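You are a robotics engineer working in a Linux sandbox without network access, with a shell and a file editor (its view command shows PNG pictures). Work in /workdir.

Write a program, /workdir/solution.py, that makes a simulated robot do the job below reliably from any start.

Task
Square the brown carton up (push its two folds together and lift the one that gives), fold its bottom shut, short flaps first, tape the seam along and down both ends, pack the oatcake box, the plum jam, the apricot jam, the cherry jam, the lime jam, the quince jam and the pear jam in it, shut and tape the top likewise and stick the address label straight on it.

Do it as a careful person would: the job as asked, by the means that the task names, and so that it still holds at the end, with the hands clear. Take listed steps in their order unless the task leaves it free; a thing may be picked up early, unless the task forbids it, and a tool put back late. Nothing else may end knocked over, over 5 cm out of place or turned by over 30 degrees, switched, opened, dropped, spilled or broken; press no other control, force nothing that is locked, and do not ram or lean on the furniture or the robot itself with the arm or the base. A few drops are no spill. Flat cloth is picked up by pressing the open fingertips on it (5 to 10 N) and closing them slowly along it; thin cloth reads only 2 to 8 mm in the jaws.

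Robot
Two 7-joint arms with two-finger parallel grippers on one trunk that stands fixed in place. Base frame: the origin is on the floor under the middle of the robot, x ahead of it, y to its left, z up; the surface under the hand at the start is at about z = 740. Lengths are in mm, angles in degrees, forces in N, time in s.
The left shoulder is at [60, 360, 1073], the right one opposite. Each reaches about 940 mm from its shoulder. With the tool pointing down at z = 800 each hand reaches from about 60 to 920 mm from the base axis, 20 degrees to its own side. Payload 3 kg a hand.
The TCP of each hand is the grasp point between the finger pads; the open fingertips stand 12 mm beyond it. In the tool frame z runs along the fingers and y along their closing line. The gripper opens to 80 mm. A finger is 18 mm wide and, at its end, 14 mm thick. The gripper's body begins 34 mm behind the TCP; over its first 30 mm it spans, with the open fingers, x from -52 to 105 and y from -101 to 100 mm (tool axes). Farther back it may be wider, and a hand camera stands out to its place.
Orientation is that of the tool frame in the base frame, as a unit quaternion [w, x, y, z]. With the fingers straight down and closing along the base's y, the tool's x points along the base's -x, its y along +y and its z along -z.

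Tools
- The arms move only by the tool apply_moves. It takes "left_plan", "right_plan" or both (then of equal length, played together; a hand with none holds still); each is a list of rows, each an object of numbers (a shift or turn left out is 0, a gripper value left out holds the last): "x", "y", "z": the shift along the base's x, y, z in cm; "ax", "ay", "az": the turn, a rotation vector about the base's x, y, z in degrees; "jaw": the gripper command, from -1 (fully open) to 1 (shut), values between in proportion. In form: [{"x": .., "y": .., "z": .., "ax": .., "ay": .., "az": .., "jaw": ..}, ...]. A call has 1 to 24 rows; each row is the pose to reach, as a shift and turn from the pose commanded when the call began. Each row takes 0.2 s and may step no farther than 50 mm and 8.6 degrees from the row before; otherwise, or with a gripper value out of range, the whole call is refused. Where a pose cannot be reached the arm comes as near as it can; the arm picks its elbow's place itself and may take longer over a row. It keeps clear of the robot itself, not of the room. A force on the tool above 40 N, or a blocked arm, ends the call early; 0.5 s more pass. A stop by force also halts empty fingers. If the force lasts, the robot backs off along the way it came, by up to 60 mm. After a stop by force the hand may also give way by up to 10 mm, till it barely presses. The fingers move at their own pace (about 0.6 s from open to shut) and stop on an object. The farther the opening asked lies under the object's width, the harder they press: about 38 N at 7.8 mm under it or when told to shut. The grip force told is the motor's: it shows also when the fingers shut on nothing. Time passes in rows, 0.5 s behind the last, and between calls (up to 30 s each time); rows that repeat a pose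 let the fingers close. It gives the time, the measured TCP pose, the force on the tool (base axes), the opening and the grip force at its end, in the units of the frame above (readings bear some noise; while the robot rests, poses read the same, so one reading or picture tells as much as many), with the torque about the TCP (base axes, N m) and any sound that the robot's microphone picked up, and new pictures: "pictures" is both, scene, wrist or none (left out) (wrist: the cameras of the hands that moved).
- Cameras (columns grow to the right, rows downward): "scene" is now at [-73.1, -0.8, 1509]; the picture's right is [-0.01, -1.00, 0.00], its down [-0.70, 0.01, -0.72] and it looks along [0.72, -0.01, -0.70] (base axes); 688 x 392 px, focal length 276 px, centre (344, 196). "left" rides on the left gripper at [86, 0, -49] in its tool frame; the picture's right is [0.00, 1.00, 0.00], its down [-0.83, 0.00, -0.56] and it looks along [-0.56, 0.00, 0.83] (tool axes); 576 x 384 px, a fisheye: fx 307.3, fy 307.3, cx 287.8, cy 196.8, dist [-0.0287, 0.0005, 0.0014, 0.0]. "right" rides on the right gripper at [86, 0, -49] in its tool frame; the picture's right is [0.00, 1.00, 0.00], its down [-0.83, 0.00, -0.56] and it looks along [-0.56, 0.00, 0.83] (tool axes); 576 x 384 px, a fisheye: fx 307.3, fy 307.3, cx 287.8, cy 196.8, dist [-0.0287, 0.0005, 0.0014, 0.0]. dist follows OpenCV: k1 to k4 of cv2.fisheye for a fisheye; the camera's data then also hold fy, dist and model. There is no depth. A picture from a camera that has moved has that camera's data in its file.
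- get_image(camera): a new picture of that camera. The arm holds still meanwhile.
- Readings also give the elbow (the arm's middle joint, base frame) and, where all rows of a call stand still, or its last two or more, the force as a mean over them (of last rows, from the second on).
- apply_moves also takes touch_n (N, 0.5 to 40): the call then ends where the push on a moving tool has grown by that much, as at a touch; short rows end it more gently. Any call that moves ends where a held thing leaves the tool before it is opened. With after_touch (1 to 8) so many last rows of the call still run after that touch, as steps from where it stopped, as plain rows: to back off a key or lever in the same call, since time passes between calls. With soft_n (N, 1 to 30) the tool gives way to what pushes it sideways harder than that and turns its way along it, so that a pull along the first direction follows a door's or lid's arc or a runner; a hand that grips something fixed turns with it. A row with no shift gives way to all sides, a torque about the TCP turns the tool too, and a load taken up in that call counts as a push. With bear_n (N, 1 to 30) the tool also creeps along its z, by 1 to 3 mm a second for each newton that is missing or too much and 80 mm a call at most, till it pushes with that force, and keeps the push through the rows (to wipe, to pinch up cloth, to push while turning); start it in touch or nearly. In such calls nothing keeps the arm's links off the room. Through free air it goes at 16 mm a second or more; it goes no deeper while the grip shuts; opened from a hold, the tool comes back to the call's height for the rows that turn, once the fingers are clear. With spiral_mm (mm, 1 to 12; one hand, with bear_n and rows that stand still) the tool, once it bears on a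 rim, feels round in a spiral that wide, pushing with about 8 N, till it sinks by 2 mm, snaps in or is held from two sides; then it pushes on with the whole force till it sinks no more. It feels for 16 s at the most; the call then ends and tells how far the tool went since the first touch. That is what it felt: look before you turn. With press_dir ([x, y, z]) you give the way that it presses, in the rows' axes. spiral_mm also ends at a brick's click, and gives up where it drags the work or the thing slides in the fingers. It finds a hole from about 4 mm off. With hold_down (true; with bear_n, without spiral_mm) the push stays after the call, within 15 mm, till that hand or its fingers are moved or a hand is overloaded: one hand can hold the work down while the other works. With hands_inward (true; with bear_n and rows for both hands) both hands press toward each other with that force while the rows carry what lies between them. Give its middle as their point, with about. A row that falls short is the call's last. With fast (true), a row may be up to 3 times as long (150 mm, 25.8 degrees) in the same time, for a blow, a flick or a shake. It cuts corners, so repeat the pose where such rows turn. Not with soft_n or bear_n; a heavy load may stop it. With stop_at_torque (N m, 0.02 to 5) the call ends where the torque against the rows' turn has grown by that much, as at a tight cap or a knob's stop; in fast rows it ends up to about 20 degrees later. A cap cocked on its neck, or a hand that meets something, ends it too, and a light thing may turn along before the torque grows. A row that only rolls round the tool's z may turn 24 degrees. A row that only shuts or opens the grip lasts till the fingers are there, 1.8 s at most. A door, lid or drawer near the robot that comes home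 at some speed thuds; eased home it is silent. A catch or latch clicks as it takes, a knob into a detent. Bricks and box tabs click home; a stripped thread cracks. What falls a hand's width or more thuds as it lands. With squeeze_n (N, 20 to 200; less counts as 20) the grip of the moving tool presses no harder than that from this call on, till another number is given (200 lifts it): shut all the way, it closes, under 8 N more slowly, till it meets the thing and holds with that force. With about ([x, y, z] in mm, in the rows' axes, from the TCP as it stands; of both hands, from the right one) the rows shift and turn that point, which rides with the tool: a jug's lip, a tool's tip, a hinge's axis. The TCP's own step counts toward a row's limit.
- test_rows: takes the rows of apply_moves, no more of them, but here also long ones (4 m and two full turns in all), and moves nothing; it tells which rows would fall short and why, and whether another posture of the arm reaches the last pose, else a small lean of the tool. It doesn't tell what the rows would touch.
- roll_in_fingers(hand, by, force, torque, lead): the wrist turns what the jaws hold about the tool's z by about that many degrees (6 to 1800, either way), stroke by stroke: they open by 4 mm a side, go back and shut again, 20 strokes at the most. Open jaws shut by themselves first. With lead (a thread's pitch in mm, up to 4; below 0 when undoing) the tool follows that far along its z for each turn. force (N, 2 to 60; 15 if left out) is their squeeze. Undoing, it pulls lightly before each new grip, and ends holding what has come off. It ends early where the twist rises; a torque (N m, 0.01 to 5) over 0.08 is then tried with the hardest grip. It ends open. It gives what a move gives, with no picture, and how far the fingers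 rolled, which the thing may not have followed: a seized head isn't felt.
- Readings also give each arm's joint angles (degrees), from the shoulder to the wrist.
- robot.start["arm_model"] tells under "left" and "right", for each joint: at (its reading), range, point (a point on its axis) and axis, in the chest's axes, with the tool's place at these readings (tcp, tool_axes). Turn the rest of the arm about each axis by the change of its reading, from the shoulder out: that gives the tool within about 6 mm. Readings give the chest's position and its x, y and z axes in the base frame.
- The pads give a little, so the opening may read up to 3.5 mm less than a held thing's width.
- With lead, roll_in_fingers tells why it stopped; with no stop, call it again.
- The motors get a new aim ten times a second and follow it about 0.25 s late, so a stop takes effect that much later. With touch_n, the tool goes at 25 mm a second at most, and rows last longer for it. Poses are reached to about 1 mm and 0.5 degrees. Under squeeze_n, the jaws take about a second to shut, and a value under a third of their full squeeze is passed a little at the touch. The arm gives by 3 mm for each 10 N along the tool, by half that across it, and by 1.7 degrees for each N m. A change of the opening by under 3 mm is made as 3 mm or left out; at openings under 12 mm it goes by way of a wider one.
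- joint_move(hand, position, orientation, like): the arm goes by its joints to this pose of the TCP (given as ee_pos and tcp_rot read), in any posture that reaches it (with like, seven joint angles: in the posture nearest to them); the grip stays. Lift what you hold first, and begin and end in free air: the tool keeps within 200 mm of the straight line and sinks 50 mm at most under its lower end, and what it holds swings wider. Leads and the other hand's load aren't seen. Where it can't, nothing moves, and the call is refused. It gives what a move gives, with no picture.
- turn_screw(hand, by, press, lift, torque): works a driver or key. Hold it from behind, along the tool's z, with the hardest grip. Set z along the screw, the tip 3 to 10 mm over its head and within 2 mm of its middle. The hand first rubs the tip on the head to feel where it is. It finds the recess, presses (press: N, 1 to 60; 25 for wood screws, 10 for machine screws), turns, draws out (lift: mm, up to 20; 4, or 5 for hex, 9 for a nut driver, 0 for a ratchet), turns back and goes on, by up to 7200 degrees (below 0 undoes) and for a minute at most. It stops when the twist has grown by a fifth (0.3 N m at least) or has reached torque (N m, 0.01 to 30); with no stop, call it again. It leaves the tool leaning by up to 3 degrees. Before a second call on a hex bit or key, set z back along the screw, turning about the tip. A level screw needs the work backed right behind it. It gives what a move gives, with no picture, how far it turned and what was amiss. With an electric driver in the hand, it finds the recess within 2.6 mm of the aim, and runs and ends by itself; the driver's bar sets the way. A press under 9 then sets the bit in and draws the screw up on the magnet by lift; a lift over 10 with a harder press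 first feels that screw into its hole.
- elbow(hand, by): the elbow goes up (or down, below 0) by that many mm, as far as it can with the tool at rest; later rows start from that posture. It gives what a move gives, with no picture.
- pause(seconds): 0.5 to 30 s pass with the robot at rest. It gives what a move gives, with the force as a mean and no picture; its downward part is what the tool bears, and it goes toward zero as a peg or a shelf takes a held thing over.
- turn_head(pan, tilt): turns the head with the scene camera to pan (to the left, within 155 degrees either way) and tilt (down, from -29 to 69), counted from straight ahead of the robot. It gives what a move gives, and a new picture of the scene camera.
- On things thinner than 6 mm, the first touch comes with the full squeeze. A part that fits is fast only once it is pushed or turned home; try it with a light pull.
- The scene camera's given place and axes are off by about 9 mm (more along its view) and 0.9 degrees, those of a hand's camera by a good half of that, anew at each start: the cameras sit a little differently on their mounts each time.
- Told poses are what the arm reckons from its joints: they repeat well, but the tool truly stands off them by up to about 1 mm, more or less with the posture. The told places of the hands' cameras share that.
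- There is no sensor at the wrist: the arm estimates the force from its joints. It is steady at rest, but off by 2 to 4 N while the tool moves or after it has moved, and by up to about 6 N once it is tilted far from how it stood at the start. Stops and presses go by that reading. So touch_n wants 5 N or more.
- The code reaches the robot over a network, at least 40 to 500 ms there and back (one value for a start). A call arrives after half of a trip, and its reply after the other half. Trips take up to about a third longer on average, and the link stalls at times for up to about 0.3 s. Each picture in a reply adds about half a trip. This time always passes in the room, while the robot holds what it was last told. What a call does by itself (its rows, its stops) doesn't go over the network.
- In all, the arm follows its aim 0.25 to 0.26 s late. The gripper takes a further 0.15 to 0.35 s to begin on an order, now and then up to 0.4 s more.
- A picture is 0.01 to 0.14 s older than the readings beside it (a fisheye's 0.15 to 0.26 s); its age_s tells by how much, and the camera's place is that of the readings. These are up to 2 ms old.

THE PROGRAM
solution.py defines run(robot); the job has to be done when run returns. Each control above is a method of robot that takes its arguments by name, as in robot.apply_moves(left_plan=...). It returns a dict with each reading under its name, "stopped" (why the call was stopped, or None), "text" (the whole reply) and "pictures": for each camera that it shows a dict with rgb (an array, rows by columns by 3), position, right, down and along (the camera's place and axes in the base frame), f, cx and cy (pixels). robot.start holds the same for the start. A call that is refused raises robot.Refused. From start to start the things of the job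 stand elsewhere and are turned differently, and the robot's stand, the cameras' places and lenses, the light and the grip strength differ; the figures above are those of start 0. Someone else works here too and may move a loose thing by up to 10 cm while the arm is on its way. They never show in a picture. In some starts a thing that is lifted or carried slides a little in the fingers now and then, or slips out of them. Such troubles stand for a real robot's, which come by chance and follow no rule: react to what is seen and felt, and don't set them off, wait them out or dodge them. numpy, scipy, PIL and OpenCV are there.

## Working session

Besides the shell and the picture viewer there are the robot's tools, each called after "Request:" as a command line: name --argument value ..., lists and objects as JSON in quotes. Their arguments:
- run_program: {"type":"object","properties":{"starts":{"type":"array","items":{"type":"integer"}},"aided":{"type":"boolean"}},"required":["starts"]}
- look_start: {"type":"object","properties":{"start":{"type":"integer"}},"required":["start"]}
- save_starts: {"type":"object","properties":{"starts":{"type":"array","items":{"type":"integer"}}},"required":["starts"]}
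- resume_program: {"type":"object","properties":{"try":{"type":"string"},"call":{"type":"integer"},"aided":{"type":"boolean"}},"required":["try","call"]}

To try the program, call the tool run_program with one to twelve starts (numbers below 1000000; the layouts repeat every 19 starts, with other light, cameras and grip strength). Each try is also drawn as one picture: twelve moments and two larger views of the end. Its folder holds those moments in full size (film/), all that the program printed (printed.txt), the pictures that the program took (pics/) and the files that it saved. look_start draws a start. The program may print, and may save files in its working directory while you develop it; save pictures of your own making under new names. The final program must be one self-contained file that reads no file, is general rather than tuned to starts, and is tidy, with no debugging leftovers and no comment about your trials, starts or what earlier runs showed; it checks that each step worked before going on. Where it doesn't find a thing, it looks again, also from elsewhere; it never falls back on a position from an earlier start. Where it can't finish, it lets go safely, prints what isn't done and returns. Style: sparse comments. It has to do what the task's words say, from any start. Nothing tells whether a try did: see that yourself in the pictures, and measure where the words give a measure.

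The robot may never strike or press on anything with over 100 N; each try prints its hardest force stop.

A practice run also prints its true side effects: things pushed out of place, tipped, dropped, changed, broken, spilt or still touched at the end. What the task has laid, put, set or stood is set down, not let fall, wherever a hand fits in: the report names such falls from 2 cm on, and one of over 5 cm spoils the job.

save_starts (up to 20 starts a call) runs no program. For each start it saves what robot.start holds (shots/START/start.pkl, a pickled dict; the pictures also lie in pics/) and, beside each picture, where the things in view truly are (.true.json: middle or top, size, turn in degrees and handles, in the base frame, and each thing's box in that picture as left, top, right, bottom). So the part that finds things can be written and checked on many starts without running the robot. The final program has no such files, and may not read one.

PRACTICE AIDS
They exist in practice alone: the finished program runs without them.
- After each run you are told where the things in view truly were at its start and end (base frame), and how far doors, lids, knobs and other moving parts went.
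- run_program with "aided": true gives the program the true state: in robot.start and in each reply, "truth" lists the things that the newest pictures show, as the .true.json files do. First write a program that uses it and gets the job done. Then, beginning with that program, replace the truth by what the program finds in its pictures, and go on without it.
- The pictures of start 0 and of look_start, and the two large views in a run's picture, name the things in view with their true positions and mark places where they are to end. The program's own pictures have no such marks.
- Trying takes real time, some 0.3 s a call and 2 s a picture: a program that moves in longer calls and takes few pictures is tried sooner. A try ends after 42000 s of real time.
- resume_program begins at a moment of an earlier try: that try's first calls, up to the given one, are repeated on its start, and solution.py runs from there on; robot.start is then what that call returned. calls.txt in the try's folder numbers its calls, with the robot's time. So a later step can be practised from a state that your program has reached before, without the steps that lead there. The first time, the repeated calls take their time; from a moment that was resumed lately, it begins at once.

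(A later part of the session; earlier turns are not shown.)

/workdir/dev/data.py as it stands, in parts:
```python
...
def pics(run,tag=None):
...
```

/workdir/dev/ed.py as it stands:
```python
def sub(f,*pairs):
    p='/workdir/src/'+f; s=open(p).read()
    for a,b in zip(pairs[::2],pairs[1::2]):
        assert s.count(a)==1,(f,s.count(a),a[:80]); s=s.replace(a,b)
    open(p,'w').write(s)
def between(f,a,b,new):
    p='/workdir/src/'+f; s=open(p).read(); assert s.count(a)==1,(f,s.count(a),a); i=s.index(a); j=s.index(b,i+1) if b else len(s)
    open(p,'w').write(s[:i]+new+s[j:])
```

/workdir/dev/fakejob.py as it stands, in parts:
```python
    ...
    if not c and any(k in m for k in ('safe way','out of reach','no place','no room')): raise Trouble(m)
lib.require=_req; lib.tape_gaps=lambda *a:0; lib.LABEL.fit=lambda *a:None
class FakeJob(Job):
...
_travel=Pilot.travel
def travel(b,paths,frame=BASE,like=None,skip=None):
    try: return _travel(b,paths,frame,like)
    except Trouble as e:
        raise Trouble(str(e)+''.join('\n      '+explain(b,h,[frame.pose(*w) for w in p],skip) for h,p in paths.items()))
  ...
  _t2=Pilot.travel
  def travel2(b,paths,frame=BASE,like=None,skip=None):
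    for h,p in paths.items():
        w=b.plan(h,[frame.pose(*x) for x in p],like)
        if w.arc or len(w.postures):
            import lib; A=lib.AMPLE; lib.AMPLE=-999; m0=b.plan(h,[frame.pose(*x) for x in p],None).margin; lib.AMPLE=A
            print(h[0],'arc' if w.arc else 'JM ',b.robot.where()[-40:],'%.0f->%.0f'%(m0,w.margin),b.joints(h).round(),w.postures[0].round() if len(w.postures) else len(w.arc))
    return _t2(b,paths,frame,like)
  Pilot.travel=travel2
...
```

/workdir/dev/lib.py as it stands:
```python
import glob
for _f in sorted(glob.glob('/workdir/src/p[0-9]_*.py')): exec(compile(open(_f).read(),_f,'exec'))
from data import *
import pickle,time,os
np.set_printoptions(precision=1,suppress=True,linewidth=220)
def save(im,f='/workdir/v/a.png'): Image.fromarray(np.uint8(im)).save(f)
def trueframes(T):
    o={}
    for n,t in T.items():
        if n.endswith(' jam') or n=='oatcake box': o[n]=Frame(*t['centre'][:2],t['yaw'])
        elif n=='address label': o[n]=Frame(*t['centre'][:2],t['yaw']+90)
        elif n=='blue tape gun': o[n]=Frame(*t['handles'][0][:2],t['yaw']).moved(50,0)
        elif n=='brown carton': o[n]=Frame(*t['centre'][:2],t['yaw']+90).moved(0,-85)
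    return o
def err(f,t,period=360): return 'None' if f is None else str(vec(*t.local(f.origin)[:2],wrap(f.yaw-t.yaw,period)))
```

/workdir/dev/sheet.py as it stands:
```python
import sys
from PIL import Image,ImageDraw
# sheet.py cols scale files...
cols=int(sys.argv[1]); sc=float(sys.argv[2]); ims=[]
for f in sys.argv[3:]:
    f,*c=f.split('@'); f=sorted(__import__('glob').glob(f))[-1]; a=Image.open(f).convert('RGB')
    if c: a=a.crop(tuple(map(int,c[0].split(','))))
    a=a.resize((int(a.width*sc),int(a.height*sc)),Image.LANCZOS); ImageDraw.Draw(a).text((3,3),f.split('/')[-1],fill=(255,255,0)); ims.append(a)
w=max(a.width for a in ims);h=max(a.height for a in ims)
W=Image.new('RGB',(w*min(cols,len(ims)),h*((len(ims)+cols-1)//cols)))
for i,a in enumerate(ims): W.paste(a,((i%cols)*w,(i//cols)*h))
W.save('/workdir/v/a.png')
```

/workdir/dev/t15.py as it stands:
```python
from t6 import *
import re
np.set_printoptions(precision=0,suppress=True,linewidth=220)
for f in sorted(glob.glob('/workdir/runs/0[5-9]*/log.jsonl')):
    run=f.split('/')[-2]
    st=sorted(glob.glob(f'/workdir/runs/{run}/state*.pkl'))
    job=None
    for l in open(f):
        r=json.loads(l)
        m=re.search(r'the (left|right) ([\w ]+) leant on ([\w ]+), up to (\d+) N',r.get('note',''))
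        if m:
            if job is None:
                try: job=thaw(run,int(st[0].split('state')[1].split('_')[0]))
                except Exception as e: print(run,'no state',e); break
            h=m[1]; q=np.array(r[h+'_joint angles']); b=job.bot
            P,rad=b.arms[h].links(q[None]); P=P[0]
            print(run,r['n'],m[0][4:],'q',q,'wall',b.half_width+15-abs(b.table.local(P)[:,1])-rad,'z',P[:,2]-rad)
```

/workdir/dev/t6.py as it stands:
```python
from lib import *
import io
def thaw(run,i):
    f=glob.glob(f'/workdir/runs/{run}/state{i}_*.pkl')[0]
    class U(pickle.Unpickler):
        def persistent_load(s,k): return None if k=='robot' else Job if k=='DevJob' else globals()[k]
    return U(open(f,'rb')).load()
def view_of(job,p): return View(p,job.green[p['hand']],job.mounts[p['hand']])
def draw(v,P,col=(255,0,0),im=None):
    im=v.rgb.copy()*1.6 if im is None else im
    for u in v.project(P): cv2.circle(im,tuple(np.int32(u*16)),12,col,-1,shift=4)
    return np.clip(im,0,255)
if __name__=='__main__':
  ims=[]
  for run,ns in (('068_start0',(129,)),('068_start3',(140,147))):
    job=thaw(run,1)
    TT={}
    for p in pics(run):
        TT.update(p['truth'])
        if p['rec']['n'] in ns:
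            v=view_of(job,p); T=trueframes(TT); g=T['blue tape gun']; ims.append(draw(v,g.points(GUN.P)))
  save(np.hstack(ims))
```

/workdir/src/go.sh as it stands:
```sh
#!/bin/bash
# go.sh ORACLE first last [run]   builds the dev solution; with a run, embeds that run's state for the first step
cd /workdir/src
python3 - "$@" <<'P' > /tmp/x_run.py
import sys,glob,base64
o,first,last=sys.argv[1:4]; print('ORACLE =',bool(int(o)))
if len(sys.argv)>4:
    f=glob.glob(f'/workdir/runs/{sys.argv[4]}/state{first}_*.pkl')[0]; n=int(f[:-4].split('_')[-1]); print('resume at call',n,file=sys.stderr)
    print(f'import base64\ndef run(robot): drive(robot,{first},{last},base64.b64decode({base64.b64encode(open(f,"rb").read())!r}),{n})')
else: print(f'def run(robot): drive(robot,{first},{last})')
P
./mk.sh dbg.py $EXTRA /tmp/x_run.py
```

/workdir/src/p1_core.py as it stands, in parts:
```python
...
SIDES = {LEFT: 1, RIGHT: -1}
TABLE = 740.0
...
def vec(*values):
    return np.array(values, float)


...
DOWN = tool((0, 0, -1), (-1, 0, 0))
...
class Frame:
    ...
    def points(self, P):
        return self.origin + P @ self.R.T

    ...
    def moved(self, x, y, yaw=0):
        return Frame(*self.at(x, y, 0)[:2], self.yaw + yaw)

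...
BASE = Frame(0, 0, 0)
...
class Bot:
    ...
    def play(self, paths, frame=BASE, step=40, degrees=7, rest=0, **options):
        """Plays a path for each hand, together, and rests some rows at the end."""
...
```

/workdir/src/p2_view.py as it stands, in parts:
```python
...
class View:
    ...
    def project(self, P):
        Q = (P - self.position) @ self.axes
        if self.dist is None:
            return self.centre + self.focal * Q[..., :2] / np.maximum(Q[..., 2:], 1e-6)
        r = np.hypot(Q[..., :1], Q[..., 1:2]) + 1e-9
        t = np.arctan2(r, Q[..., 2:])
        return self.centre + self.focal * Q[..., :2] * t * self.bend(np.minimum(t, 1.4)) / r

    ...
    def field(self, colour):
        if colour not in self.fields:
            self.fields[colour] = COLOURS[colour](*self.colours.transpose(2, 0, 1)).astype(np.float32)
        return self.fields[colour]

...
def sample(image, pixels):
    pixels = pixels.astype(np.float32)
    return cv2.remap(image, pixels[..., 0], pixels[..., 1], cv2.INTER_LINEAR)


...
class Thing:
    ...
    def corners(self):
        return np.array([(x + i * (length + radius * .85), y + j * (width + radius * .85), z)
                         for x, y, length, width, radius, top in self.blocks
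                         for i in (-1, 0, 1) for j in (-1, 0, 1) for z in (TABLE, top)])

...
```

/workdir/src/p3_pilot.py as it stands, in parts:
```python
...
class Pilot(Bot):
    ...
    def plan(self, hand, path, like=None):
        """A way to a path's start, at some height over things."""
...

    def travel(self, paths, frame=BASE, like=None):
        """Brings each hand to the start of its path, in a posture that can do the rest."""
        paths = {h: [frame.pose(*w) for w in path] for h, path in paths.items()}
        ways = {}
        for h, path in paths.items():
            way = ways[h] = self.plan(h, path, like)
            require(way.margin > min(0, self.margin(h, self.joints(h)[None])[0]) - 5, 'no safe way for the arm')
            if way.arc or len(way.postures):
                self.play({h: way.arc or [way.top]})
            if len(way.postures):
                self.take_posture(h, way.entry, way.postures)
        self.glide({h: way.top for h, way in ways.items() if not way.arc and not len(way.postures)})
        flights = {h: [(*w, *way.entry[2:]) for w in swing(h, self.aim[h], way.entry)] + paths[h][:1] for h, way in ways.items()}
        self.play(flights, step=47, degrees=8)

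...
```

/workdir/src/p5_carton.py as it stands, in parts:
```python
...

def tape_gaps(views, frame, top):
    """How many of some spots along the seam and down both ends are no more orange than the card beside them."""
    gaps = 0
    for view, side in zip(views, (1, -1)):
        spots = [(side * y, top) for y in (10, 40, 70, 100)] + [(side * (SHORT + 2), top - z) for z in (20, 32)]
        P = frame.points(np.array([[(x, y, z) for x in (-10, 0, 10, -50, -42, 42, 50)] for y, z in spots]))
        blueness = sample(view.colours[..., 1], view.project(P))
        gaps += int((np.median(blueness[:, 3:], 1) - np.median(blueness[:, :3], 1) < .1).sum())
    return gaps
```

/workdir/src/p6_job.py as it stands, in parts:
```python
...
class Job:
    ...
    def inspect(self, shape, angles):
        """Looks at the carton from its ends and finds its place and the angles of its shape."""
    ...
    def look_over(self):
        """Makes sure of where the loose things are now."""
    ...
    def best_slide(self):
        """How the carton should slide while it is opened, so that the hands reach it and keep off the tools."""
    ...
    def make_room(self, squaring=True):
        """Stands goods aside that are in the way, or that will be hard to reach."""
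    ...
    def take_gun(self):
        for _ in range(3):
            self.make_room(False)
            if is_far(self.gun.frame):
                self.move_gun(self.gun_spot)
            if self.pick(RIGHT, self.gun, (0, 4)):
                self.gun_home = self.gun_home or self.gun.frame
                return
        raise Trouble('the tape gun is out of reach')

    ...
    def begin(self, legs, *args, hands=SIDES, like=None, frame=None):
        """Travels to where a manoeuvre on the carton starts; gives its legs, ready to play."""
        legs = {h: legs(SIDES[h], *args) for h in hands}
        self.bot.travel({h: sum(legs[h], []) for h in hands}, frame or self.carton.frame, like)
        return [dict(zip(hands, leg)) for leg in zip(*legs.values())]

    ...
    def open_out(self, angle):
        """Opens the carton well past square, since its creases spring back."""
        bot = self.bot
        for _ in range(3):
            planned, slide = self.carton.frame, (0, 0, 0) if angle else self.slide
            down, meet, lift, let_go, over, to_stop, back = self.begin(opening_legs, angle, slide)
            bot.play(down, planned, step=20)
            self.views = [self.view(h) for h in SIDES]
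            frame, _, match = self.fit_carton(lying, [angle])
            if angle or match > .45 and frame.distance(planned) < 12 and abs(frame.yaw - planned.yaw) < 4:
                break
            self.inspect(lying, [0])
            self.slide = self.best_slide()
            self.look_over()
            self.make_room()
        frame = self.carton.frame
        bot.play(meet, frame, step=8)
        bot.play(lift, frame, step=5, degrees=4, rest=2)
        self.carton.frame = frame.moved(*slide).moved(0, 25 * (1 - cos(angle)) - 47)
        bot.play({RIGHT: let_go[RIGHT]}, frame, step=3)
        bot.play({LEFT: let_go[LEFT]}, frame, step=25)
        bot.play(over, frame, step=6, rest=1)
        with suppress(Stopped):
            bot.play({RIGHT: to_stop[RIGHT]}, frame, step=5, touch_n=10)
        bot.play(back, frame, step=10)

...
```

View /workdir/v/a.png

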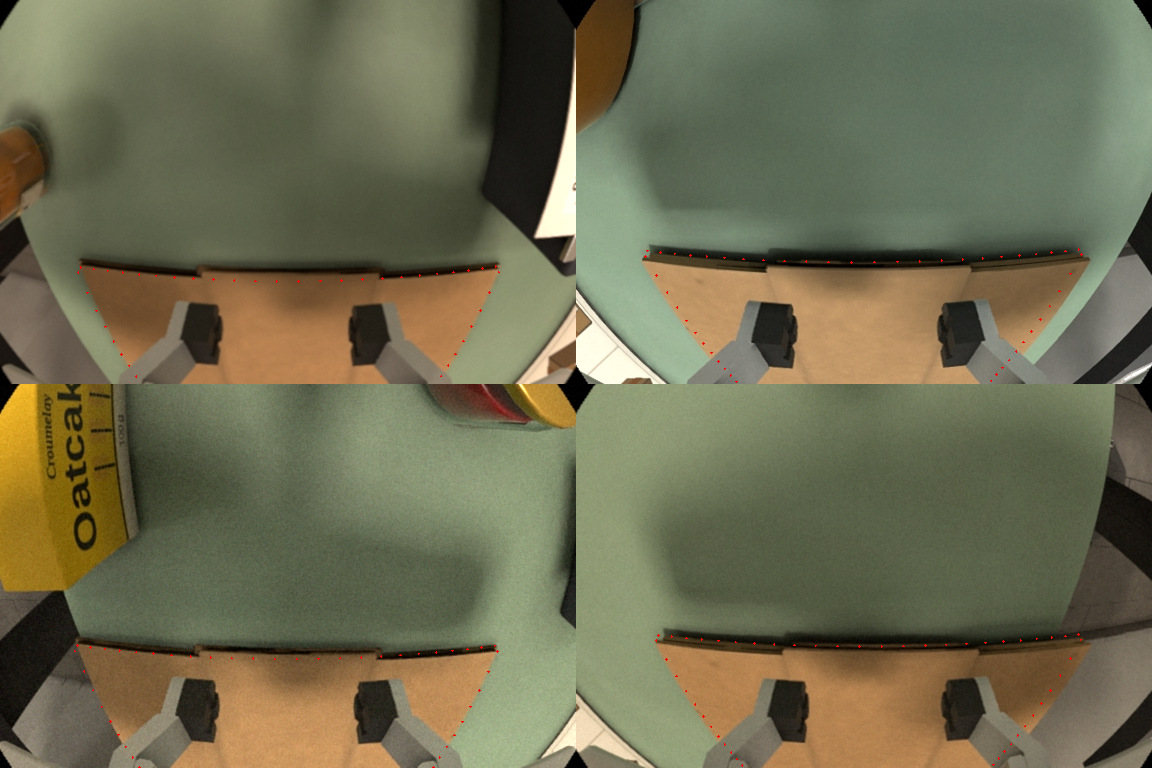

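```bash
cd /workdir/dev; cat > e.py <<'E'
from ed import *
between('p6_job.py',"        for _ in range(3):\n            planned, slide","        bot.play(meet, frame, step=8)",'''        for last_try in False, False, True:
            frame, slide = self.carton.frame, (0, 0, 0) if angle else self.slide
            down, meet, lift, let_go, over, to_stop, back = self.begin(opening_legs, angle, slide)
            bot.play(down, frame, step=20)
            if angle or last_try or lies_flat_at([self.view(h) for h in SIDES], frame):
                break
            self.inspect(lying, [0])
            self.slide = self.best_slide()
            self.look_over()
            self.make_room()
''')
sub('p5_carton.py','def tape_gaps(','''def lies_flat_at(views, frame):
    """Whether there is card under all four corners."""
    return all(sample(view.field('brown'), view.project(frame.points(np.array([[(x, y, TABLE + 6) for x in (-122, 122)]])))).min() > .5
               for view, y in zip(views, (192, -192)))


def tape_gaps(''')
E
python3 e.py; cat > t16.py <<'E'
from t6 import *
for run,ns in (('071_start0',(74,75)),('071_start11',(85,86)),('071_start11',(96,97)),('071_start13',(76,77))):
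    job=thaw(run,2); V=[view_of(job,p) for p in pics(run) if p['rec']['n'] in ns]
    f=job.carton.frame
    print([lies_flat_at(V,f.moved(*d)) for d in ((0,0),(5,0),(-5,0),(0,5),(0,-5),(20,0),(-20,0),(0,20),(0,-20),(80,0),(-80,0),(0,80))])
E
python3 t16.py; sed -i 's/lib.tape_gaps=/lib.lies_flat_at=lambda *a:True; lib.tape_gaps=/' fakejob.py;  time OMP_NUM_THREADS=1 python3 fake.py | cut -c1-330
```

```text
[True, True, True, True, True, False, False, False, False, False, False, False]
[True, True, True, True, True, False, False, False, False, False, False, False]
[True, True, True, True, True, False, False, False, False, False, False, False]
[True, True, True, True, True, False, False, False, False, False, False, False]
0: t=977 calls=358 jm=11 moved=6 
1: t=991 calls=363 jm=11 moved=6 
2: t=371 calls=133 jm=6 moved=5 FAIL taping the bottom <lambda>:598>tape:468>run_tape:485>handle:207>get_ready:483>begin:367>travel:46 no safe way for the arm
      right plan -35 from [ 794.6 -395.2  857. ] q [-146.4  -64.8  123.9   75.4   54.3   67.6  -36.7] entry [ 587.2 -203.5 1198.6] room 73 n=41 best 50 [ -10.6  -22.9   28.9  139.5 -139.5   31.8  -19.4] ((50, 'slack4'), 4, 0) of 51 miss 0
3: t=962 calls=354 jm=9 moved=6 
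4: t=977 calls=357 jm=11 moved=6 
5: t=12 calls=4 jm=1 moved=0 FAIL looking round survey:17>travel:46 no safe way for the arm
      left plan 33 from [ 367.2  512.1 1040. ] q [-42.3 -34.2  12.  155.   16.   62.6  60.6] entry [ 367.2  512.1 1040. ] room 305 n=44 best 56 [-32.6 -33.6   2.6 155.3  10.3  61.4  65.4] ((56, 'slack3'), 0, 0) of 2 miss 0
      right plan -1609 from [ 665.    71.9 1080. ] q [ 34.3  39.    2.   60.1  -1.3  80.9 -10. ] entry [ 683.8  206.6 1040. ] room 211 n=0
6: t=950 calls=350 jm=8 moved=6 
7: t=991 calls=366 jm=9 moved=7 
8: t=989 calls=365 jm=12 moved=7 CHOOSE oatcake box room-11 stretch664 left plan 28 from [ 630.2  250.7 1033.8] q [-46.8  12.8  56.7 115.9   3.9  55.8 -87. ] entry [715. 450. 842.] room 26 n=61 best 95 [ -36.4   42.1   32.2  100.   -29.5   46.6 -176.2] ((95, 'wall'), 2, 0) of 4 miss 0
    CHOOSE oatcake box room-11 stretch664 left plan 28 from [ 630.2  250.7 1033.8] q [-46.8  12.8  56.7 115.9   3.9  55.8 -87. ] entry [715. 450. 842.] room 26 n=113 best 137 [ -9.   36.5   1.3 101.3  -1.1  42.2 -13.1] ((137, 'flat carton5'), 2, 0) of 4 miss 0
9: t=946 calls=349 jm=8 moved=6 
10: t=977 calls=358 jm=11 moved=6 
11: t=1137 calls=435 jm=18 moved=12 links -2 wall right pack:525>stow:537>put:177>travel:143
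12: t=952 calls=349 jm=8 moved=6 
13: t=1002 calls=373 jm=14 moved=7 
14: t=950 calls=347 jm=11 moved=5 
15: t=1002 calls=370 jm=13 moved=7 
16: t=933 calls=344 jm=3 moved=6 
17: t=952 calls=349 jm=7 moved=6 
18: t=985 calls=366 jm=10 moved=7 
real	3m0.570s
user	5m52.860s
sys	0m0.586s
```

```bash
cd /workdir/dev; cat > e.py <<'E'
from ed import *
sub('p3_pilot.py','''            way = ways[h] = self.plan(h, path, like)
''','''            way = ways[h] = self.plan(h, path, like)
            if way.margin < 0 and not detour:
                self.travel({h: [(vec(520, SIDES[h] * 290, 1060), DOWN)]}, detour=True)
                way = ways[h] = self.plan(h, path, like)
''','frame=BASE, like=None):','frame=BASE, like=None, detour=False):')
E
python3 e.py; sed -i 's/def travel(b,paths,frame=BASE,like=None,skip=None):/def travel(b,paths,frame=BASE,like=None,detour=False,skip=None):/; s/_travel(b,paths,frame,like)/_travel(b,paths,frame,like,detour)/; s/def travel2(b,paths,frame=BASE,like=None,skip=None):/def travel2(b,paths,frame=BASE,like=None,detour=False):/; s/_t2(b,paths,frame,like)/_t2(b,paths,frame,like,detour)/' fakejob.py;  time OMP_NUM_THREADS=1 python3 fake.py 2 11 | cut -c1-330; cd ../src; ./go.sh 0 0 99
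```

```text
2: t=1041 calls=383 jm=15 moved=7 
11: t=1137 calls=435 jm=18 moved=12 links -2 wall right pack:525>stow:537>put:177>travel:146
real	0m24.561s
user	0m47.816s
sys	0m0.316s
```

Request:
run_program --starts '[0,3,11,13]' --aided true

```text
start 0: the program ran to its end; ended at 970 s after 409 calls; force stops 0; side effects: parcel label is still touched; picture: runs/072_start0/film.png
truly, at the start (base frame, mm): oatcake box middle [719.0, 250.0, 770.0], turned 57.0 degrees; brown carton inside top [675.0, 70.0, 828.0], turned -90.0 degrees; plum jam middle [765.0, 368.0, 772.0], turned 77.0 degrees; apricot jam middle [563.0, 234.0, 772.0], turned 22.0 degrees; cherry jam middle [625.0, 432.0, 772.0], turned -41.0 degrees; lime jam middle [599.0, -341.0, 772.0], turned 100.0 degrees; quince jam middle [593.0, -466.0, 772.0], turned -20.0 degrees; pear jam middle [690.0, -287.0, 772.0], turned -75.0 degrees; address label middle [845.0, 295.0, 815.0], turned -90.0 degrees; brown carton back bottom flap middle [626.0, -100.0, 752.0], turned to 0.0 degrees (shut 90.0, open 0.0); brown carton back wall middle [720.0, -100.0, 752.0], turned to 178.0 degrees (shut 90.0, open 0.0); brown carton back top flap middle [814.0, -100.0, 752.0], turned to 0.0 degrees (shut 90.0, open 0.0); blue tape gun middle [834.0, -371.0, 769.0], turned 10.0 degrees; brown carton left bottom flap middle [630.0, 105.0, 749.0], turned to 0.0 degrees (shut 90.0, open 0.0); brown carton left wall middle [720.0, 105.0, 749.0], turned to 2.0 degrees (shut 90.0, open 0.0); brown carton front bottom flap middle [626.0, 70.0, 742.0], turned to 0.0 degrees (shut 90.0, open 0.0)
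truly, at the end (base frame, mm): brown carton middle [705.0, -6.0, 792.0], turned -94.0 degrees; address label middle [687.0, 266.0, 1108.0], turned -134.0 degrees; brown carton right top flap middle [613.0, -79.0, 839.0], turned to 89.8 degrees (shut 90.0, open 0.0); brown carton right wall middle [610.0, -122.0, 792.0], turned to 89.9 degrees (shut 90.0, open 0.0); brown carton back top flap middle [575.0, 2.0, 843.0], turned to 90.1 degrees (shut 90.0, open 0.0); brown carton front top flap middle [662.0, -4.0, 843.0], turned to 90.1 degrees (shut 90.0, open 0.0); brown carton back wall middle [531.0, 5.0, 792.0], turned to 90.1 degrees (shut 90.0, open 0.0); brown carton left top flap middle [623.0, 78.0, 839.0], turned to 89.8 degrees (shut 90.0, open 0.0); blue tape gun middle [836.0, -368.0, 769.0], turned 10.0 degrees; brown carton left wall middle [626.0, 121.0, 792.0], turned to 89.9 degrees (shut 90.0, open 0.0); label feeder middle [871.0, 295.0, 777.0], turned -90.0 degrees
truly, parts that move: brown carton back bottom flap turns from 90 (shut) to 0 (open) degrees: 0 at the start, 0 to 90.1 on the way, 90 at the end; brown carton back wall turns from 90 (shut) to 0 (open) degrees: 178 at the start, 45 to 178 on the way, 90.1 at the end; brown carton back top flap turns from 90 (shut) to 0 (open) degrees: 0 at the start, -40.1 to 90.1 on the way, 90.1 at the end; brown carton left bottom flap turns from 90 (shut) to 0 (open) degrees: 0 at the start, 0 to 102.5 on the way, 89.7 at the end; brown carton left wall turns from 90 (shut) to 0 (open) degrees: 2 at the start, 2 to 135 on the way, 89.9 at the end; brown carton front bottom flap turns from 90 (shut) to 0 (open) degrees: 0 at the start, 0 to 90.1 on the way, 90 at the end; brown carton left top flap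 turns from 90 (shut) to 0 (open) degrees: 0 at the start, -111.3 to 101.9 on the way, 89.8 at the end; brown carton right bottom flap turns from 90 (shut) to 0 (open) degrees: -0 at the start, -0 to 101.3 on the way, 89.7 at the end
FAIL 11 sticking the label on 405 stick_label:1651>begin:1449>travel:740>take_posture:752>reposture:294>check_stop:259 Stopped('stopped (left hand): the arm was blocked (forearm on something outside)')

start 3: the program ran to its end; ended at 1178 s after 434 calls; force stops 0; side effects: none; picture: runs/072_start3/film.png
truly, at the start (base frame, mm): brown carton middle [689.0, 77.0, 742.0], turned -90.0 degrees; oatcake box middle [792.0, 325.0, 770.0], turned 31.0 degrees; brown carton inside top [644.0, 77.0, 828.0], turned -90.0 degrees; plum jam middle [791.0, 431.0, 772.0], turned -152.0 degrees; apricot jam middle [599.0, 344.0, 772.0], turned -104.0 degrees; cherry jam middle [680.0, 261.0, 772.0], turned 135.0 degrees; lime jam middle [598.0, -289.0, 772.0], turned -91.0 degrees; quince jam middle [630.0, -397.0, 772.0], turned -7.0 degrees; pear jam middle [684.0, -254.0, 772.0], turned -79.0 degrees; address label middle [940.0, 268.0, 815.0], turned -81.0 degrees; brown carton back bottom flap middle [595.0, -93.0, 752.0], turned to 0.0 degrees (shut 90.0, open 0.0); brown carton back wall middle [689.0, -93.0, 752.0], turned to 178.0 degrees (shut 90.0, open 0.0); brown carton left bottom flap middle [599.0, 112.0, 749.0], turned to 0.0 degrees (shut 90.0, open 0.0); brown carton left wall middle [688.0, 112.0, 749.0], turned to 2.0 degrees (shut 90.0, open 0.0); brown carton back top flap middle [783.0, -93.0, 752.0], turned to 0.0 degrees (shut 90.0, open 0.0); brown carton front bottom flap middle [595.0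, 77.0, 742.0], turned to 0.0 degrees (shut 90.0, open 0.0)
truly, at the end (base frame, mm): brown carton middle [711.0, -9.0, 792.0], turned -94.0 degrees; address label middle [671.0, 43.0, 845.0], turned 176.0 degrees; brown carton left top flap middle [629.0, 75.0, 839.0], turned to 89.9 degrees (shut 90.0, open 0.0); brown carton left wall middle [632.0, 118.0, 792.0], turned to 89.9 degrees (shut 90.0, open 0.0); brown carton right top flap middle [619.0, -82.0, 839.0], turned to 89.9 degrees (shut 90.0, open 0.0); brown carton right wall middle [616.0, -125.0, 792.0], turned to 89.9 degrees (shut 90.0, open 0.0); brown carton back top flap middle [581.0, 0.0, 843.0], turned to 90.2 degrees (shut 90.0, open 0.0); brown carton front top flap middle [668.0, -6.0, 843.0], turned to 90.2 degrees (shut 90.0, open 0.0); brown carton back wall middle [538.0, 3.0, 792.0], turned to 90.1 degrees (shut 90.0, open 0.0); blue tape gun middle [863.0, -356.0, 769.0], turned 0.0 degrees
truly, parts that move: brown carton back bottom flap turns from 90 (shut) to 0 (open) degrees: 0 at the start, 0 to 90.3 on the way, 90 at the end; brown carton back wall turns from 90 (shut) to 0 (open) degrees: 178 at the start, 45.2 to 178 on the way, 90.1 at the end; brown carton left bottom flap turns from 90 (shut) to 0 (open) degrees: 0 at the start, 0 to 102.1 on the way, 89.7 at the end; brown carton left wall turns from 90 (shut) to 0 (open) degrees: 2 at the start, 2 to 134.8 on the way, 89.9 at the end; brown carton back top flap turns from 90 (shut) to 0 (open) degrees: 0 at the start, -39.2 to 90.3 on the way, 90.2 at the end; brown carton front bottom flap turns from 90 (shut) to 0 (open) degrees: 0 at the start, 0 to 90.3 on the way, 90 at the end; brown carton left top flap turns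 from 90 (shut) to 0 (open) degrees: 0 at the start, -111.7 to 101.9 on the way, 89.9 at the end; brown carton right bottom flap turns from 90 (shut) to 0 (open) degrees: -0 at the start, -0 to 101.1 on the way, 89.7 at the end
done 434 1452

start 11: the program ran to its end; ended at 1027 s after 450 calls; force stops 0; side effects: none; picture: runs/072_start11/film.png
truly, at the start (base frame, mm): oatcake box middle [666.0, 417.0, 770.0], turned -14.0 degrees; brown carton inside top [665.0, 195.0, 828.0], turned -93.0 degrees; plum jam middle [776.0, 540.0, 772.0], turned 118.0 degrees; apricot jam middle [664.0, 530.0, 772.0], turned -15.0 degrees; cherry jam middle [787.0, 362.0, 772.0], turned 86.0 degrees; lime jam middle [650.0, -210.0, 772.0], turned -99.0 degrees; quince jam middle [644.0, -322.0, 772.0], turned -120.0 degrees; pear jam middle [732.0, -204.0, 772.0], turned -72.0 degrees; address label middle [931.0, 382.0, 815.0], turned -84.0 degrees; brown carton right bottom flap middle [609.0, -8.0, 745.0], turned to -0.0 degrees (shut 90.0, open 0.0); brown carton back bottom flap middle [607.0, 28.0, 752.0], turned to 0.0 degrees (shut 90.0, open 0.0); brown carton back wall middle [700.0, 23.0, 752.0], turned to 178.0 degrees (shut 90.0, open 0.0); brown carton back top flap middle [794.0, 18.0, 752.0], turned to 0.0 degrees (shut 90.0, open 0.0); brown carton left bottom flap middle [622.0, 232.0, 749.0], turned to 0.0 degrees (shut 90.0, open 0.0)
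truly, at the end (base frame, mm): brown carton middle [760.0, -39.0, 792.0], turned -94.0 degrees; lime jam middle [716.0, -117.0, 779.0], turned 141.0 degrees; quince jam middle [613.0, -101.0, 779.0], turned 69.0 degrees; pear jam middle [669.0, -97.0, 779.0], turned -51.0 degrees; address label middle [931.0, 382.0, 815.0], turned -84.0 degrees; blue tape gun middle [944.0, -293.0, 769.0], turned 22.0 degrees; brown carton left top flap middle [679.0, 45.0, 842.0], turned to 86.7 degrees (shut 90.0, open 0.0); brown carton left wall middle [681.0, 88.0, 792.0], turned to 89.9 degrees (shut 90.0, open 0.0); brown carton right wall middle [665.0, -155.0, 792.0], turned to 89.9 degrees (shut 90.0, open 0.0); brown carton back top flap middle [616.0, -30.0, 875.0], turned to 42.9 degrees (shut 90.0, open 0.0); brown carton front top flap middle [731.0, -37.0, 875.0], turned to 42.9 degrees (shut 90.0, open 0.0); brown carton right top flap middle [668.0, -112.0, 842.0], turned to 86.7 degrees (shut 90.0, open 0.0); mug middle [1191.0, -390.0, 787.0], turned -120.0 degrees; brown carton back wall middle [587.0, -28.0, 792.0], turned to 90.1 degrees (shut 90.0, open 0.0); label feeder middle [956.0, 385.0, 777.0], turned -84.0 degrees
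truly, parts that move: brown carton right bottom flap turns from 90 (shut) to 0 (open) degrees: -0 at the start, -0 to 100.3 on the way, 89.7 at the end; brown carton back bottom flap turns from 90 (shut) to 0 (open) degrees: 0 at the start, 0 to 90 on the way, 90 at the end; brown carton back wall turns from 90 (shut) to 0 (open) degrees: 178 at the start, 45.2 to 178 on the way, 90.1 at the end; brown carton back top flap turns from 90 (shut) to 0 (open) degrees: 0 at the start, -40.1 to 88.2 on the way, 42.9 at the end; brown carton left bottom flap turns from 90 (shut) to 0 (open) degrees: 0 at the start, 0 to 101.4 on the way, 89.7 at the end; brown carton left wall turns from 90 (shut) to 0 (open) degrees: 2 at the start, 2 to 134.8 on the way, 89.9 at the end; brown carton front bottom flap turns from 90 (shut) to 0 (open) degrees: 0 at the start, 0 to 90.1 on the way, 90 at the end; brown carton left top flap turns from 90 (shut) to 0 (open) degrees: 0 at the start, -111.7 to 101.7 on the way, 86.7 at the end
FAIL 10 taping the top 448 <lambda>:1685>tape:1550>run_tape:1567>handle:1289>get_ready:1560>take_gun:1406>move_gun:1400>handle:1289>errand:1396>require:30 Trouble('the tape gun is out of reach')

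start 13: the program ran to its end; ended at 1028 s after 455 calls; force stops 0; side effects: none; picture: runs/072_start13/film.png
truly, at the start (base frame, mm): brown carton middle [665.0, 173.0, 742.0], turned -67.0 degrees; oatcake box middle [619.0, 498.0, 770.0], turned 0.0 degrees; brown carton inside top [624.0, 156.0, 828.0], turned -67.0 degrees; plum jam middle [716.0, 401.0, 772.0], turned -44.0 degrees; apricot jam middle [744.0, 552.0, 772.0], turned -98.0 degrees; cherry jam middle [951.0, 234.0, 772.0], turned -174.0 degrees; lime jam middle [592.0, -159.0, 772.0], turned 46.0 degrees; quince jam middle [584.0, -284.0, 772.0], turned 21.0 degrees; pear jam middle [756.0, -166.0, 772.0], turned -54.0 degrees; address label middle [877.0, 376.0, 815.0], turned -98.0 degrees; brown carton back bottom flap middle [644.0, -20.0, 752.0], turned to 0.0 degrees (shut 90.0, open 0.0); brown carton back wall middle [730.0, 17.0, 752.0], turned to 178.0 degrees (shut 90.0, open 0.0); brown carton front bottom flap middle [578.0, 137.0, 742.0], turned to 0.0 degrees (shut 90.0, open 0.0); brown carton back top flap middle [817.0, 53.0, 752.0], turned to 0.0 degrees (shut 90.0, open 0.0); brown carton left bottom flap middle [568.0, 171.0, 749.0], turned to 0.0 degrees (shut 90.0, open 0.0); brown carton left wall middle [651.0, 206.0, 749.0], turned to 2.0 degrees (shut 90.0, open 0.0)
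truly, at the end (base frame, mm): brown carton middle [710.0, -10.0, 792.0], turned -94.0 degrees; address label middle [877.0, 376.0, 815.0], turned -98.0 degrees; brown carton left top flap middle [628.0, 74.0, 839.0], turned to 90.0 degrees (shut 90.0, open 0.0); brown carton right top flap middle [618.0, -83.0, 839.0], turned to 90.0 degrees (shut 90.0, open 0.0); brown carton left wall middle [631.0, 117.0, 792.0], turned to 89.9 degrees (shut 90.0, open 0.0); brown carton right wall middle [615.0, -126.0, 792.0], turned to 89.9 degrees (shut 90.0, open 0.0); brown carton front top flap middle [667.0, -7.0, 843.0], turned to 90.3 degrees (shut 90.0, open 0.0); brown carton back top flap middle [580.0, -2.0, 843.0], turned to 90.2 degrees (shut 90.0, open 0.0); brown carton back wall middle [537.0, 1.0, 792.0], turned to 90.1 degrees (shut 90.0, open 0.0); blue tape gun middle [839.0, -276.0, 769.0], turned 14.0 degrees; label feeder middle [902.0, 372.0, 777.0], turned -98.0 degrees
truly, parts that move: brown carton back bottom flap turns from 90 (shut) to 0 (open) degrees: 0 at the start, 0 to 90.1 on the way, 90 at the end; brown carton back wall turns from 90 (shut) to 0 (open) degrees: 178 at the start, 45.3 to 178 on the way, 90.1 at the end; brown carton front bottom flap turns from 90 (shut) to 0 (open) degrees: 0 at the start, 0 to 90.1 on the way, 90 at the end; brown carton back top flap turns from 90 (shut) to 0 (open) degrees: 0 at the start, -38.8 to 90.3 on the way, 90.2 at the end; brown carton left bottom flap turns from 90 (shut) to 0 (open) degrees: 0 at the start, 0 to 102 on the way, 89.7 at the end; brown carton left wall turns from 90 (shut) to 0 (open) degrees: 2 at the start, 2 to 134.7 on the way, 89.9 at the end; brown carton left top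 flap turns from 90 (shut) to 0 (open) degrees: 0 at the start, -112.4 to 101.8 on the way, 90 at the end; brown carton front top flap turns from 90 (shut) to 0 (open) degrees: 0 at the start, -42 to 90.3 on the way, 90.3 at the end
FAIL 10 taping the top 453 <lambda>:1685>tape:1554 Trouble('the tape does not hold the seam')
```

View /workdir/runs/072_start3/film.png

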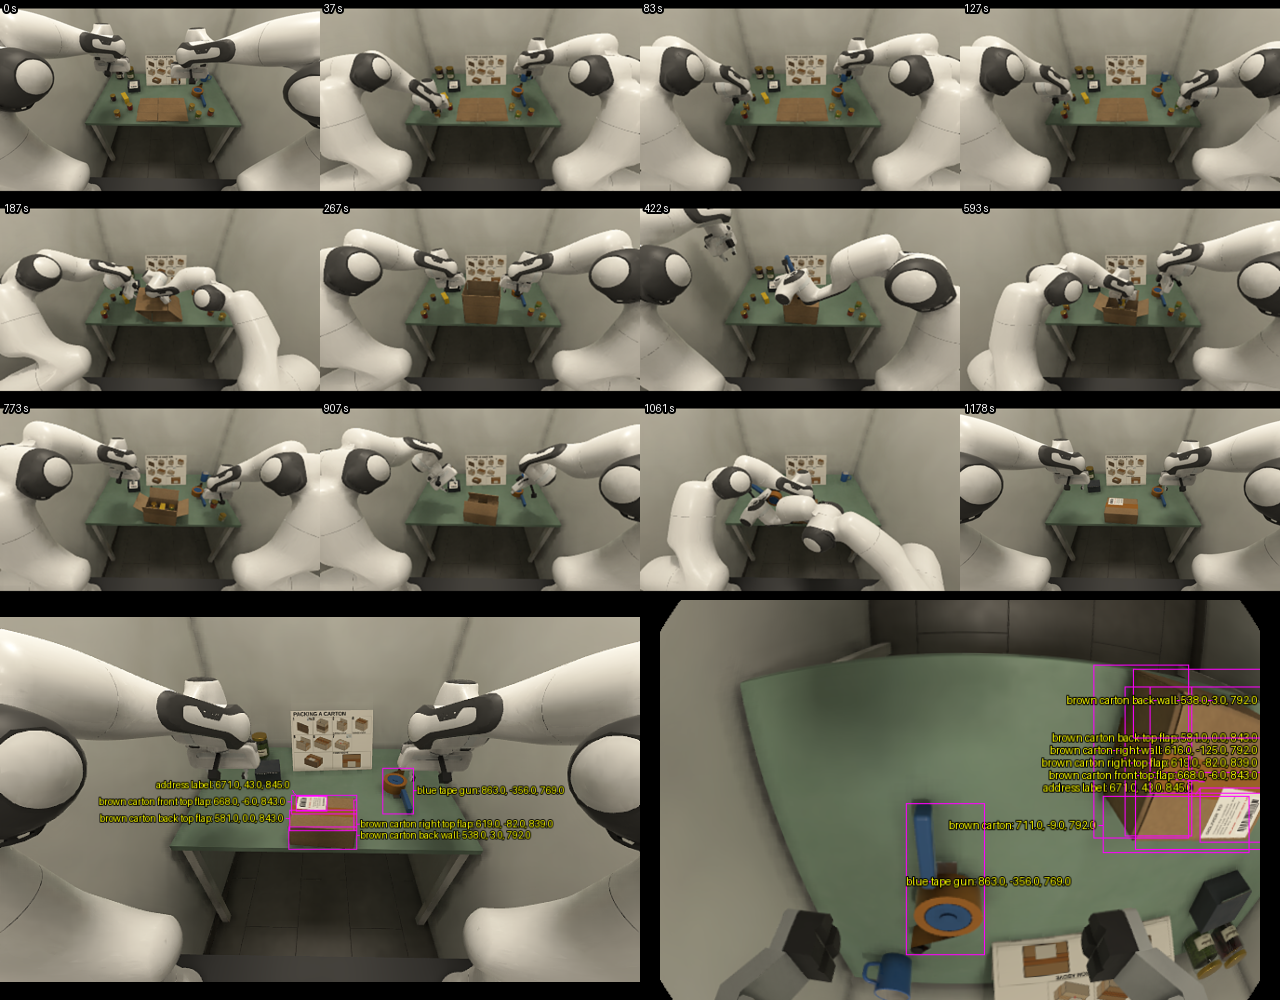

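```bash
cd /workdir; for r in 0 3 11 13; do echo == $r; python3 dev/lg.py 072_start$r | grep -v 'refind' | sed 's/hardest press[^/]*//' | grep -vE '^[0-9]+ [a-z_<>:0-9]+ *(heard: (rip|snap|, )+)? */? *$' | grep -vE 'CARTON|THINGS|changed by as much' | cut -c1-200; done
```

```text
== 0
0 STEP 0 looking round wall 0
15 STEP 1 making room wall 28
22 REFUSED joint_move it found no way there; nothing moved
22 REFUSED joint_move it found no way there; nothing moved
31 REFIND apricot jam True moved 72.7 err [ 0.5 -0.8  0. ]
69 STEP 2 squaring the carton wall 148
86 STEP 3 standing it bottom up wall 205
97 STEP 4 shutting the bottom wall 243
135 STEP 5 taping the bottom wall 356
175 STEP 6 turning it over wall 542
186 STEP 7 spreading the top flaps wall 587
204 STEP 8 packing wall 634
314 STEP 9 shutting the top wall 899
345 STEP 10 taping the top wall 1003
395 STEP 11 sticking the label on wall 1230
405 travel:740>take_posture:752>reposture:291 the left forearm leant on something, up to 55 N / stopped (left hand): the arm was blocked (forearm on something outside)
405 FAIL stick_label:1651>begin:1449>travel:740>take_posture:752>reposture:294>check_stop:259 Stopped('stopped (left hand): the arm was blocked (forearm on something outside)')
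== 3
0 STEP 0 looking round wall 0
15 STEP 1 making room wall 29
67 REFIND plum jam False moved 0.0 err [-0.5  0.9  0. ]
67 STEP 2 squaring the carton wall 160
84 STEP 3 standing it bottom up wall 222
93 STEP 4 shutting the bottom wall 260
129 STEP 5 taping the bottom wall 377
132 REFIND tape gun True moved 15.9 err [16.1  0.6  0.5]
136 REFIND tape gun True moved 16.0 err [0.1 0.5 0.7]
178 STEP 6 turning it over wall 597
189 STEP 7 spreading the top flaps wall 648
207 STEP 8 packing wall 693
312 STEP 9 shutting the top wall 984
343 STEP 10 taping the top wall 1092
397 STEP 11 sticking the label on wall 1353
431 STEP 12 drawing the hands back wall 1447
434 REFIND label False moved 0.0 err [-242.5  253.9  -76.6]
== 11
0 STEP 0 looking round wall 0
15 STEP 1 making room wall 27
83 STEP 2 squaring the carton wall 182
100 STEP 3 standing it bottom up wall 245
112 STEP 4 shutting the bottom wall 287
148 STEP 5 taping the bottom wall 394
200 REFIND tape gun True moved 4.0 err [ 2.7  1.9 -0.2]
213 STEP 6 turning it over wall 628
224 STEP 7 spreading the top flaps wall 672
242 STEP 8 packing wall 713
258 REFIND plum jam True moved 1.2 err [-0.9 -2.6  0. ]
397 STEP 9 shutting the top wall 1097
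428 STEP 10 taping the top wall 1192
443 REFIND tape gun False moved 0.0 err [ 2.1 -0.2 -0. ]
448 REFIND tape gun True moved 102.0 err [102.9   3.1   0.5]
448 FAIL <lambda>:1685>tape:1550>run_tape:1567>handle:1289>get_ready:1560>take_gun:1406>move_gun:1400>handle:1289>errand:1396>require:30 Trouble('the tape gun is out of reach')
== 13
0 STEP 0 looking round wall 0
15 STEP 1 making room wall 26
76 STEP 2 squaring the carton wall 157
93 STEP 3 standing it bottom up wall 212
105 STEP 4 shutting the bottom wall 249
141 STEP 5 taping the bottom wall 355
180 STEP 6 turning it over wall 528
191 STEP 7 spreading the top flaps wall 570
209 STEP 8 packing wall 612
258 REFIND cherry jam True moved 7.5 err [-0.5  0.3  0. ]
328 STEP 9 shutting the top wall 881
359 STEP 10 taping the top wall 982
453 FAIL <lambda>:1685>tape:1554 Trouble('the tape does not hold the seam')
```

```bash
cd /workdir; python3 dev/lg.py 072_start13 CARTON | tail -5 | cut -c1-200; python3 dev/lg.py 072_start13 359 453 | sed 's/hardest press[^/]*//' | grep -E 'run_tape|press' | grep -v get_ready | awk '{$2="";print}' | sed 's/tape:[0-9]*>run_//' | head -19 | cut -c1-200; ls runs/072_start13/p4[0-9][0-9]*; ls runs/072_start3/p39*;  ls runs/072_start0/p39*;  python3 dev/lg.py 072_start0 396 405 | sed 's/hardest press[^/]*//' | cut -c1-200; cd dev; sed -i "s/0\[5-9\]\*/072*/" t15.py; python3 t15.py
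```

```text
351 CARTON top 2 guess (620.0, -4.1, -8.2) [85, 85, 25, 25] got (619.7, -5.6, -8.9) [83, 85, 25, 25] 0.79 true (619.5, -4.5, -8.7) [84, 84, 24, 24] [89.9]
359 CARTON top 2 guess (619.7, -5.6, -8.9) [87, 87, 44, 44] got (619.5, -4.7, -8.8) [85, 86, 44, 44] 0.82 true (619.5, -4.5, -8.7) [87, 87, 43, 44] [89.9]
371 CARTON top 2 guess (622.0, -4.2, -4.0) [87, 87, 44, 44] got (623.5, -4.3, -4.5) [86, 86, 44, 44] 0.82 true (623.0, -4.0, -3.8) [87, 87, 43, 43] [89.9]
411 CARTON top 2 guess (623.5, -4.3, -4.5) [90, 90, 90, 90] got (623.5, -4.3, -4.4) [96, 94, 86, 84] 0.86 true (623.0, -4.5, -3.8) [90, 90, 90, 90] [89.9]
453 CARTON top 2 guess (623.5, -4.3, -4.4) [90, 90, 90, 90] got (623.0, -5.5, -4.1) [114, 102, 84, 86] 0.85 true (623.0, -4.5, -3.8) [90, 90, 90, 90] [89.9]
384  tape:1568>play:237 l[630 63 860]F[0 1 10]w40 r[606 -225 967]F[-3 2 -2]w22
385  tape:1570>play:237 l[630 63 860]F[0 1 10]w40 r[609 -190 967]F[-3 -4 -2]w22 heard: rip
386  tape:1571>play:237 l[630 63 860]F[1 1 10]w40 r[608 -194 1023]F[-3 1 -4]w22 heard: snap, rip
387  tape:1571>play:237 l[630 63 860]F[1 1 10]w40 r[611 -168 1036]F[-3 0 3]w22 heard: snap, rip
388  press:285>shift:263>play:237 l[630 63 860]F[1 1 10]w40 r[611 -168 1035]F[-3 0 5]w22
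389  press:285>shift:263>play:237 l[630 63 860]F[1 1 9]w40 r[611 -169 1035]F[-3 0 7]w22
390  tape:1573>play:237 l[630 63 860]F[1 1 9]w40 r[617 -83 1035]F[-2 -1 5]w22 heard: rip, rip, rip
391  tape:1574>play:237 l[628 63 867]F[1 1 0]w39 r[617 -83 1035]F[-2 -1 5]w22
392  tape:1575>play:237 l[610 408 1145]F[0 -1 0]w80 r[618 -82 1035]F[-4 1 6]w22
393  tape:1576>play:237 l[610 408 1145]F[1 0 0]w80 r[629 50 1039]F[-4 -1 12]w22 heard: rip
394  tape:1576>play:237 l[610 408 1145]F[1 0 0]w80 r[637 169 994]F[-4 1 6]w23 heard: rip, rip
395  tape:1576>play:237 l[610 408 1145]F[1 0 0]w80 r[644 267 958]F[-3 1 1]w22 heard: rip
396  tape:1577>play:237 l[619 -56 878]F[1 0 0]w80 r[644 267 958]F[-3 1 1]w22 heard: rip
397  tape:1578>play:237 l[620 -56 859]F[-1 1 9]w79 r[644 267 958]F[-5 1 1]w22
398  tape:1579>play:237 l[620 -56 859]F[-1 1 9]w79 r[645 281 892]F[0 7 0]w22 heard: rip, rip, snap, rip
399  tape:1580>play:237 l[620 -56 859]F[0 1 8]w79 r[645 272 939]F[-4 0 -2]w23
400  tape:1581>play:237 l[613 438 1165]F[1 0 1]w80 r[645 272 940]F[-2 1 -2]w23
401  run_tape:1582>handle:1289>play:237 l[613 438 1165]F[1 0 1]w80 r[614 -124 1151]F[-3 3 -1]w22 heard: snap
426  tape:1568>play:237 l[629 64 860]F[-2 4 9]w39 r[607 -225 967]F[-3 3 -2]w22
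runs/072_start13/p410_left.png
runs/072_start13/p411_right.png
runs/072_start13/p415_right.png
runs/072_start13/p452_left.png
runs/072_start13/p453_right.png
runs/072_start13/p454_left.png
runs/072_start13/p455_right.png
runs/072_start3/p396_left.png
runs/072_start3/p397_right.png
runs/072_start0/p394_left.png
runs/072_start0/p395_right.png
runs/072_start0/p398_left.png
396 apply peel_label:1632>travel:743>play:237 l[748 296 905]F[0 1 0]w30 r[599 -249 1030]F[0 0 0]w80 
397 apply stick_label:1649>peel_label:1633>play:237 l[759 296 846]F[2 2 2]w26 r[599 -249 1030]F[-1 0 1]w80 
398 get_i stick_label:1649>peel_label:1634>view:1132  
398 refind label True moved 1.5 err [ 0.5 -0.6  0.1]
399 apply stick_label:1649>peel_label:1638>play:237 l[805 295 835]F[0 3 1]w26 r[600 -249 1030]F[-1 0 0]w80 
400 apply peel_label:1639>grip:267>play:237 l[805 295 836]F[1 3 1]w0 r[600 -249 1030]F[-1 0 0]w80 
401 apply stick_label:1649>peel_label:1641>play:237 l[796 295 846]F[2 2 0]w0 r[600 -249 1030]F[-1 0 0]w80 
402 apply stick_label:1649>peel_label:1642>play:237 l[765 296 966]F[1 3 0]w0 r[600 -249 1030]F[-2 0 0]w80 
403 get_i stick_label:1649>peel_label:1643>view:1132  
404 apply begin:1449>travel:738>play:237 l[765 296 965]F[1 3 0]w0 r[600 -249 1030]F[-2 0 0]w80 
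405 joint travel:740>take_posture:752>reposture:291 l[666 284 1146]F[1 1 -1]w0 r[600 -248 1030]F[0 0 0]w80 the left forearm leant on something, up to 55 N / stopped (left hand): the arm was blocked (f
405 FAIL stick_label:1651>begin:1449>travel:740>take_posture:752>reposture:294>check_stop:259 Stopped('stopped (left hand): the arm was blocked (forearm on something outside)')
072_start0 405 left forearm leant on something, up to 55 N q [  84.  -24.  -76.  128.    9.   23. -139.] wall [ 42.  31.   0. 109. 123. 233. 144.] z [1286. 1359. 1273. 1321. 1158. 1226. 1259.]
```

```bash
cd /workdir; python3 dev/sheet.py 2 1 runs/072_start13/p410* runs/072_start13/p411* runs/072_start3/p396* runs/072_start3/p397* runs/072_start0/p394* runs/072_start0/p395*; python3 - <<'E'
import json
for l in open('runs/072_start0/log.jsonl'):
    r=json.loads(l)
    if r['n'] in (404,405) and 'left_ee_pos' in r: print(r['n'],r['left_joint angles'])
E
```

```text
404 [19.7, 27.5, -19.7, 117.5, -26.7, -10.0, -55.5]
405 [84.2, -24.4, -75.5, 127.6, 9.2, 23.0, -139.1]
```

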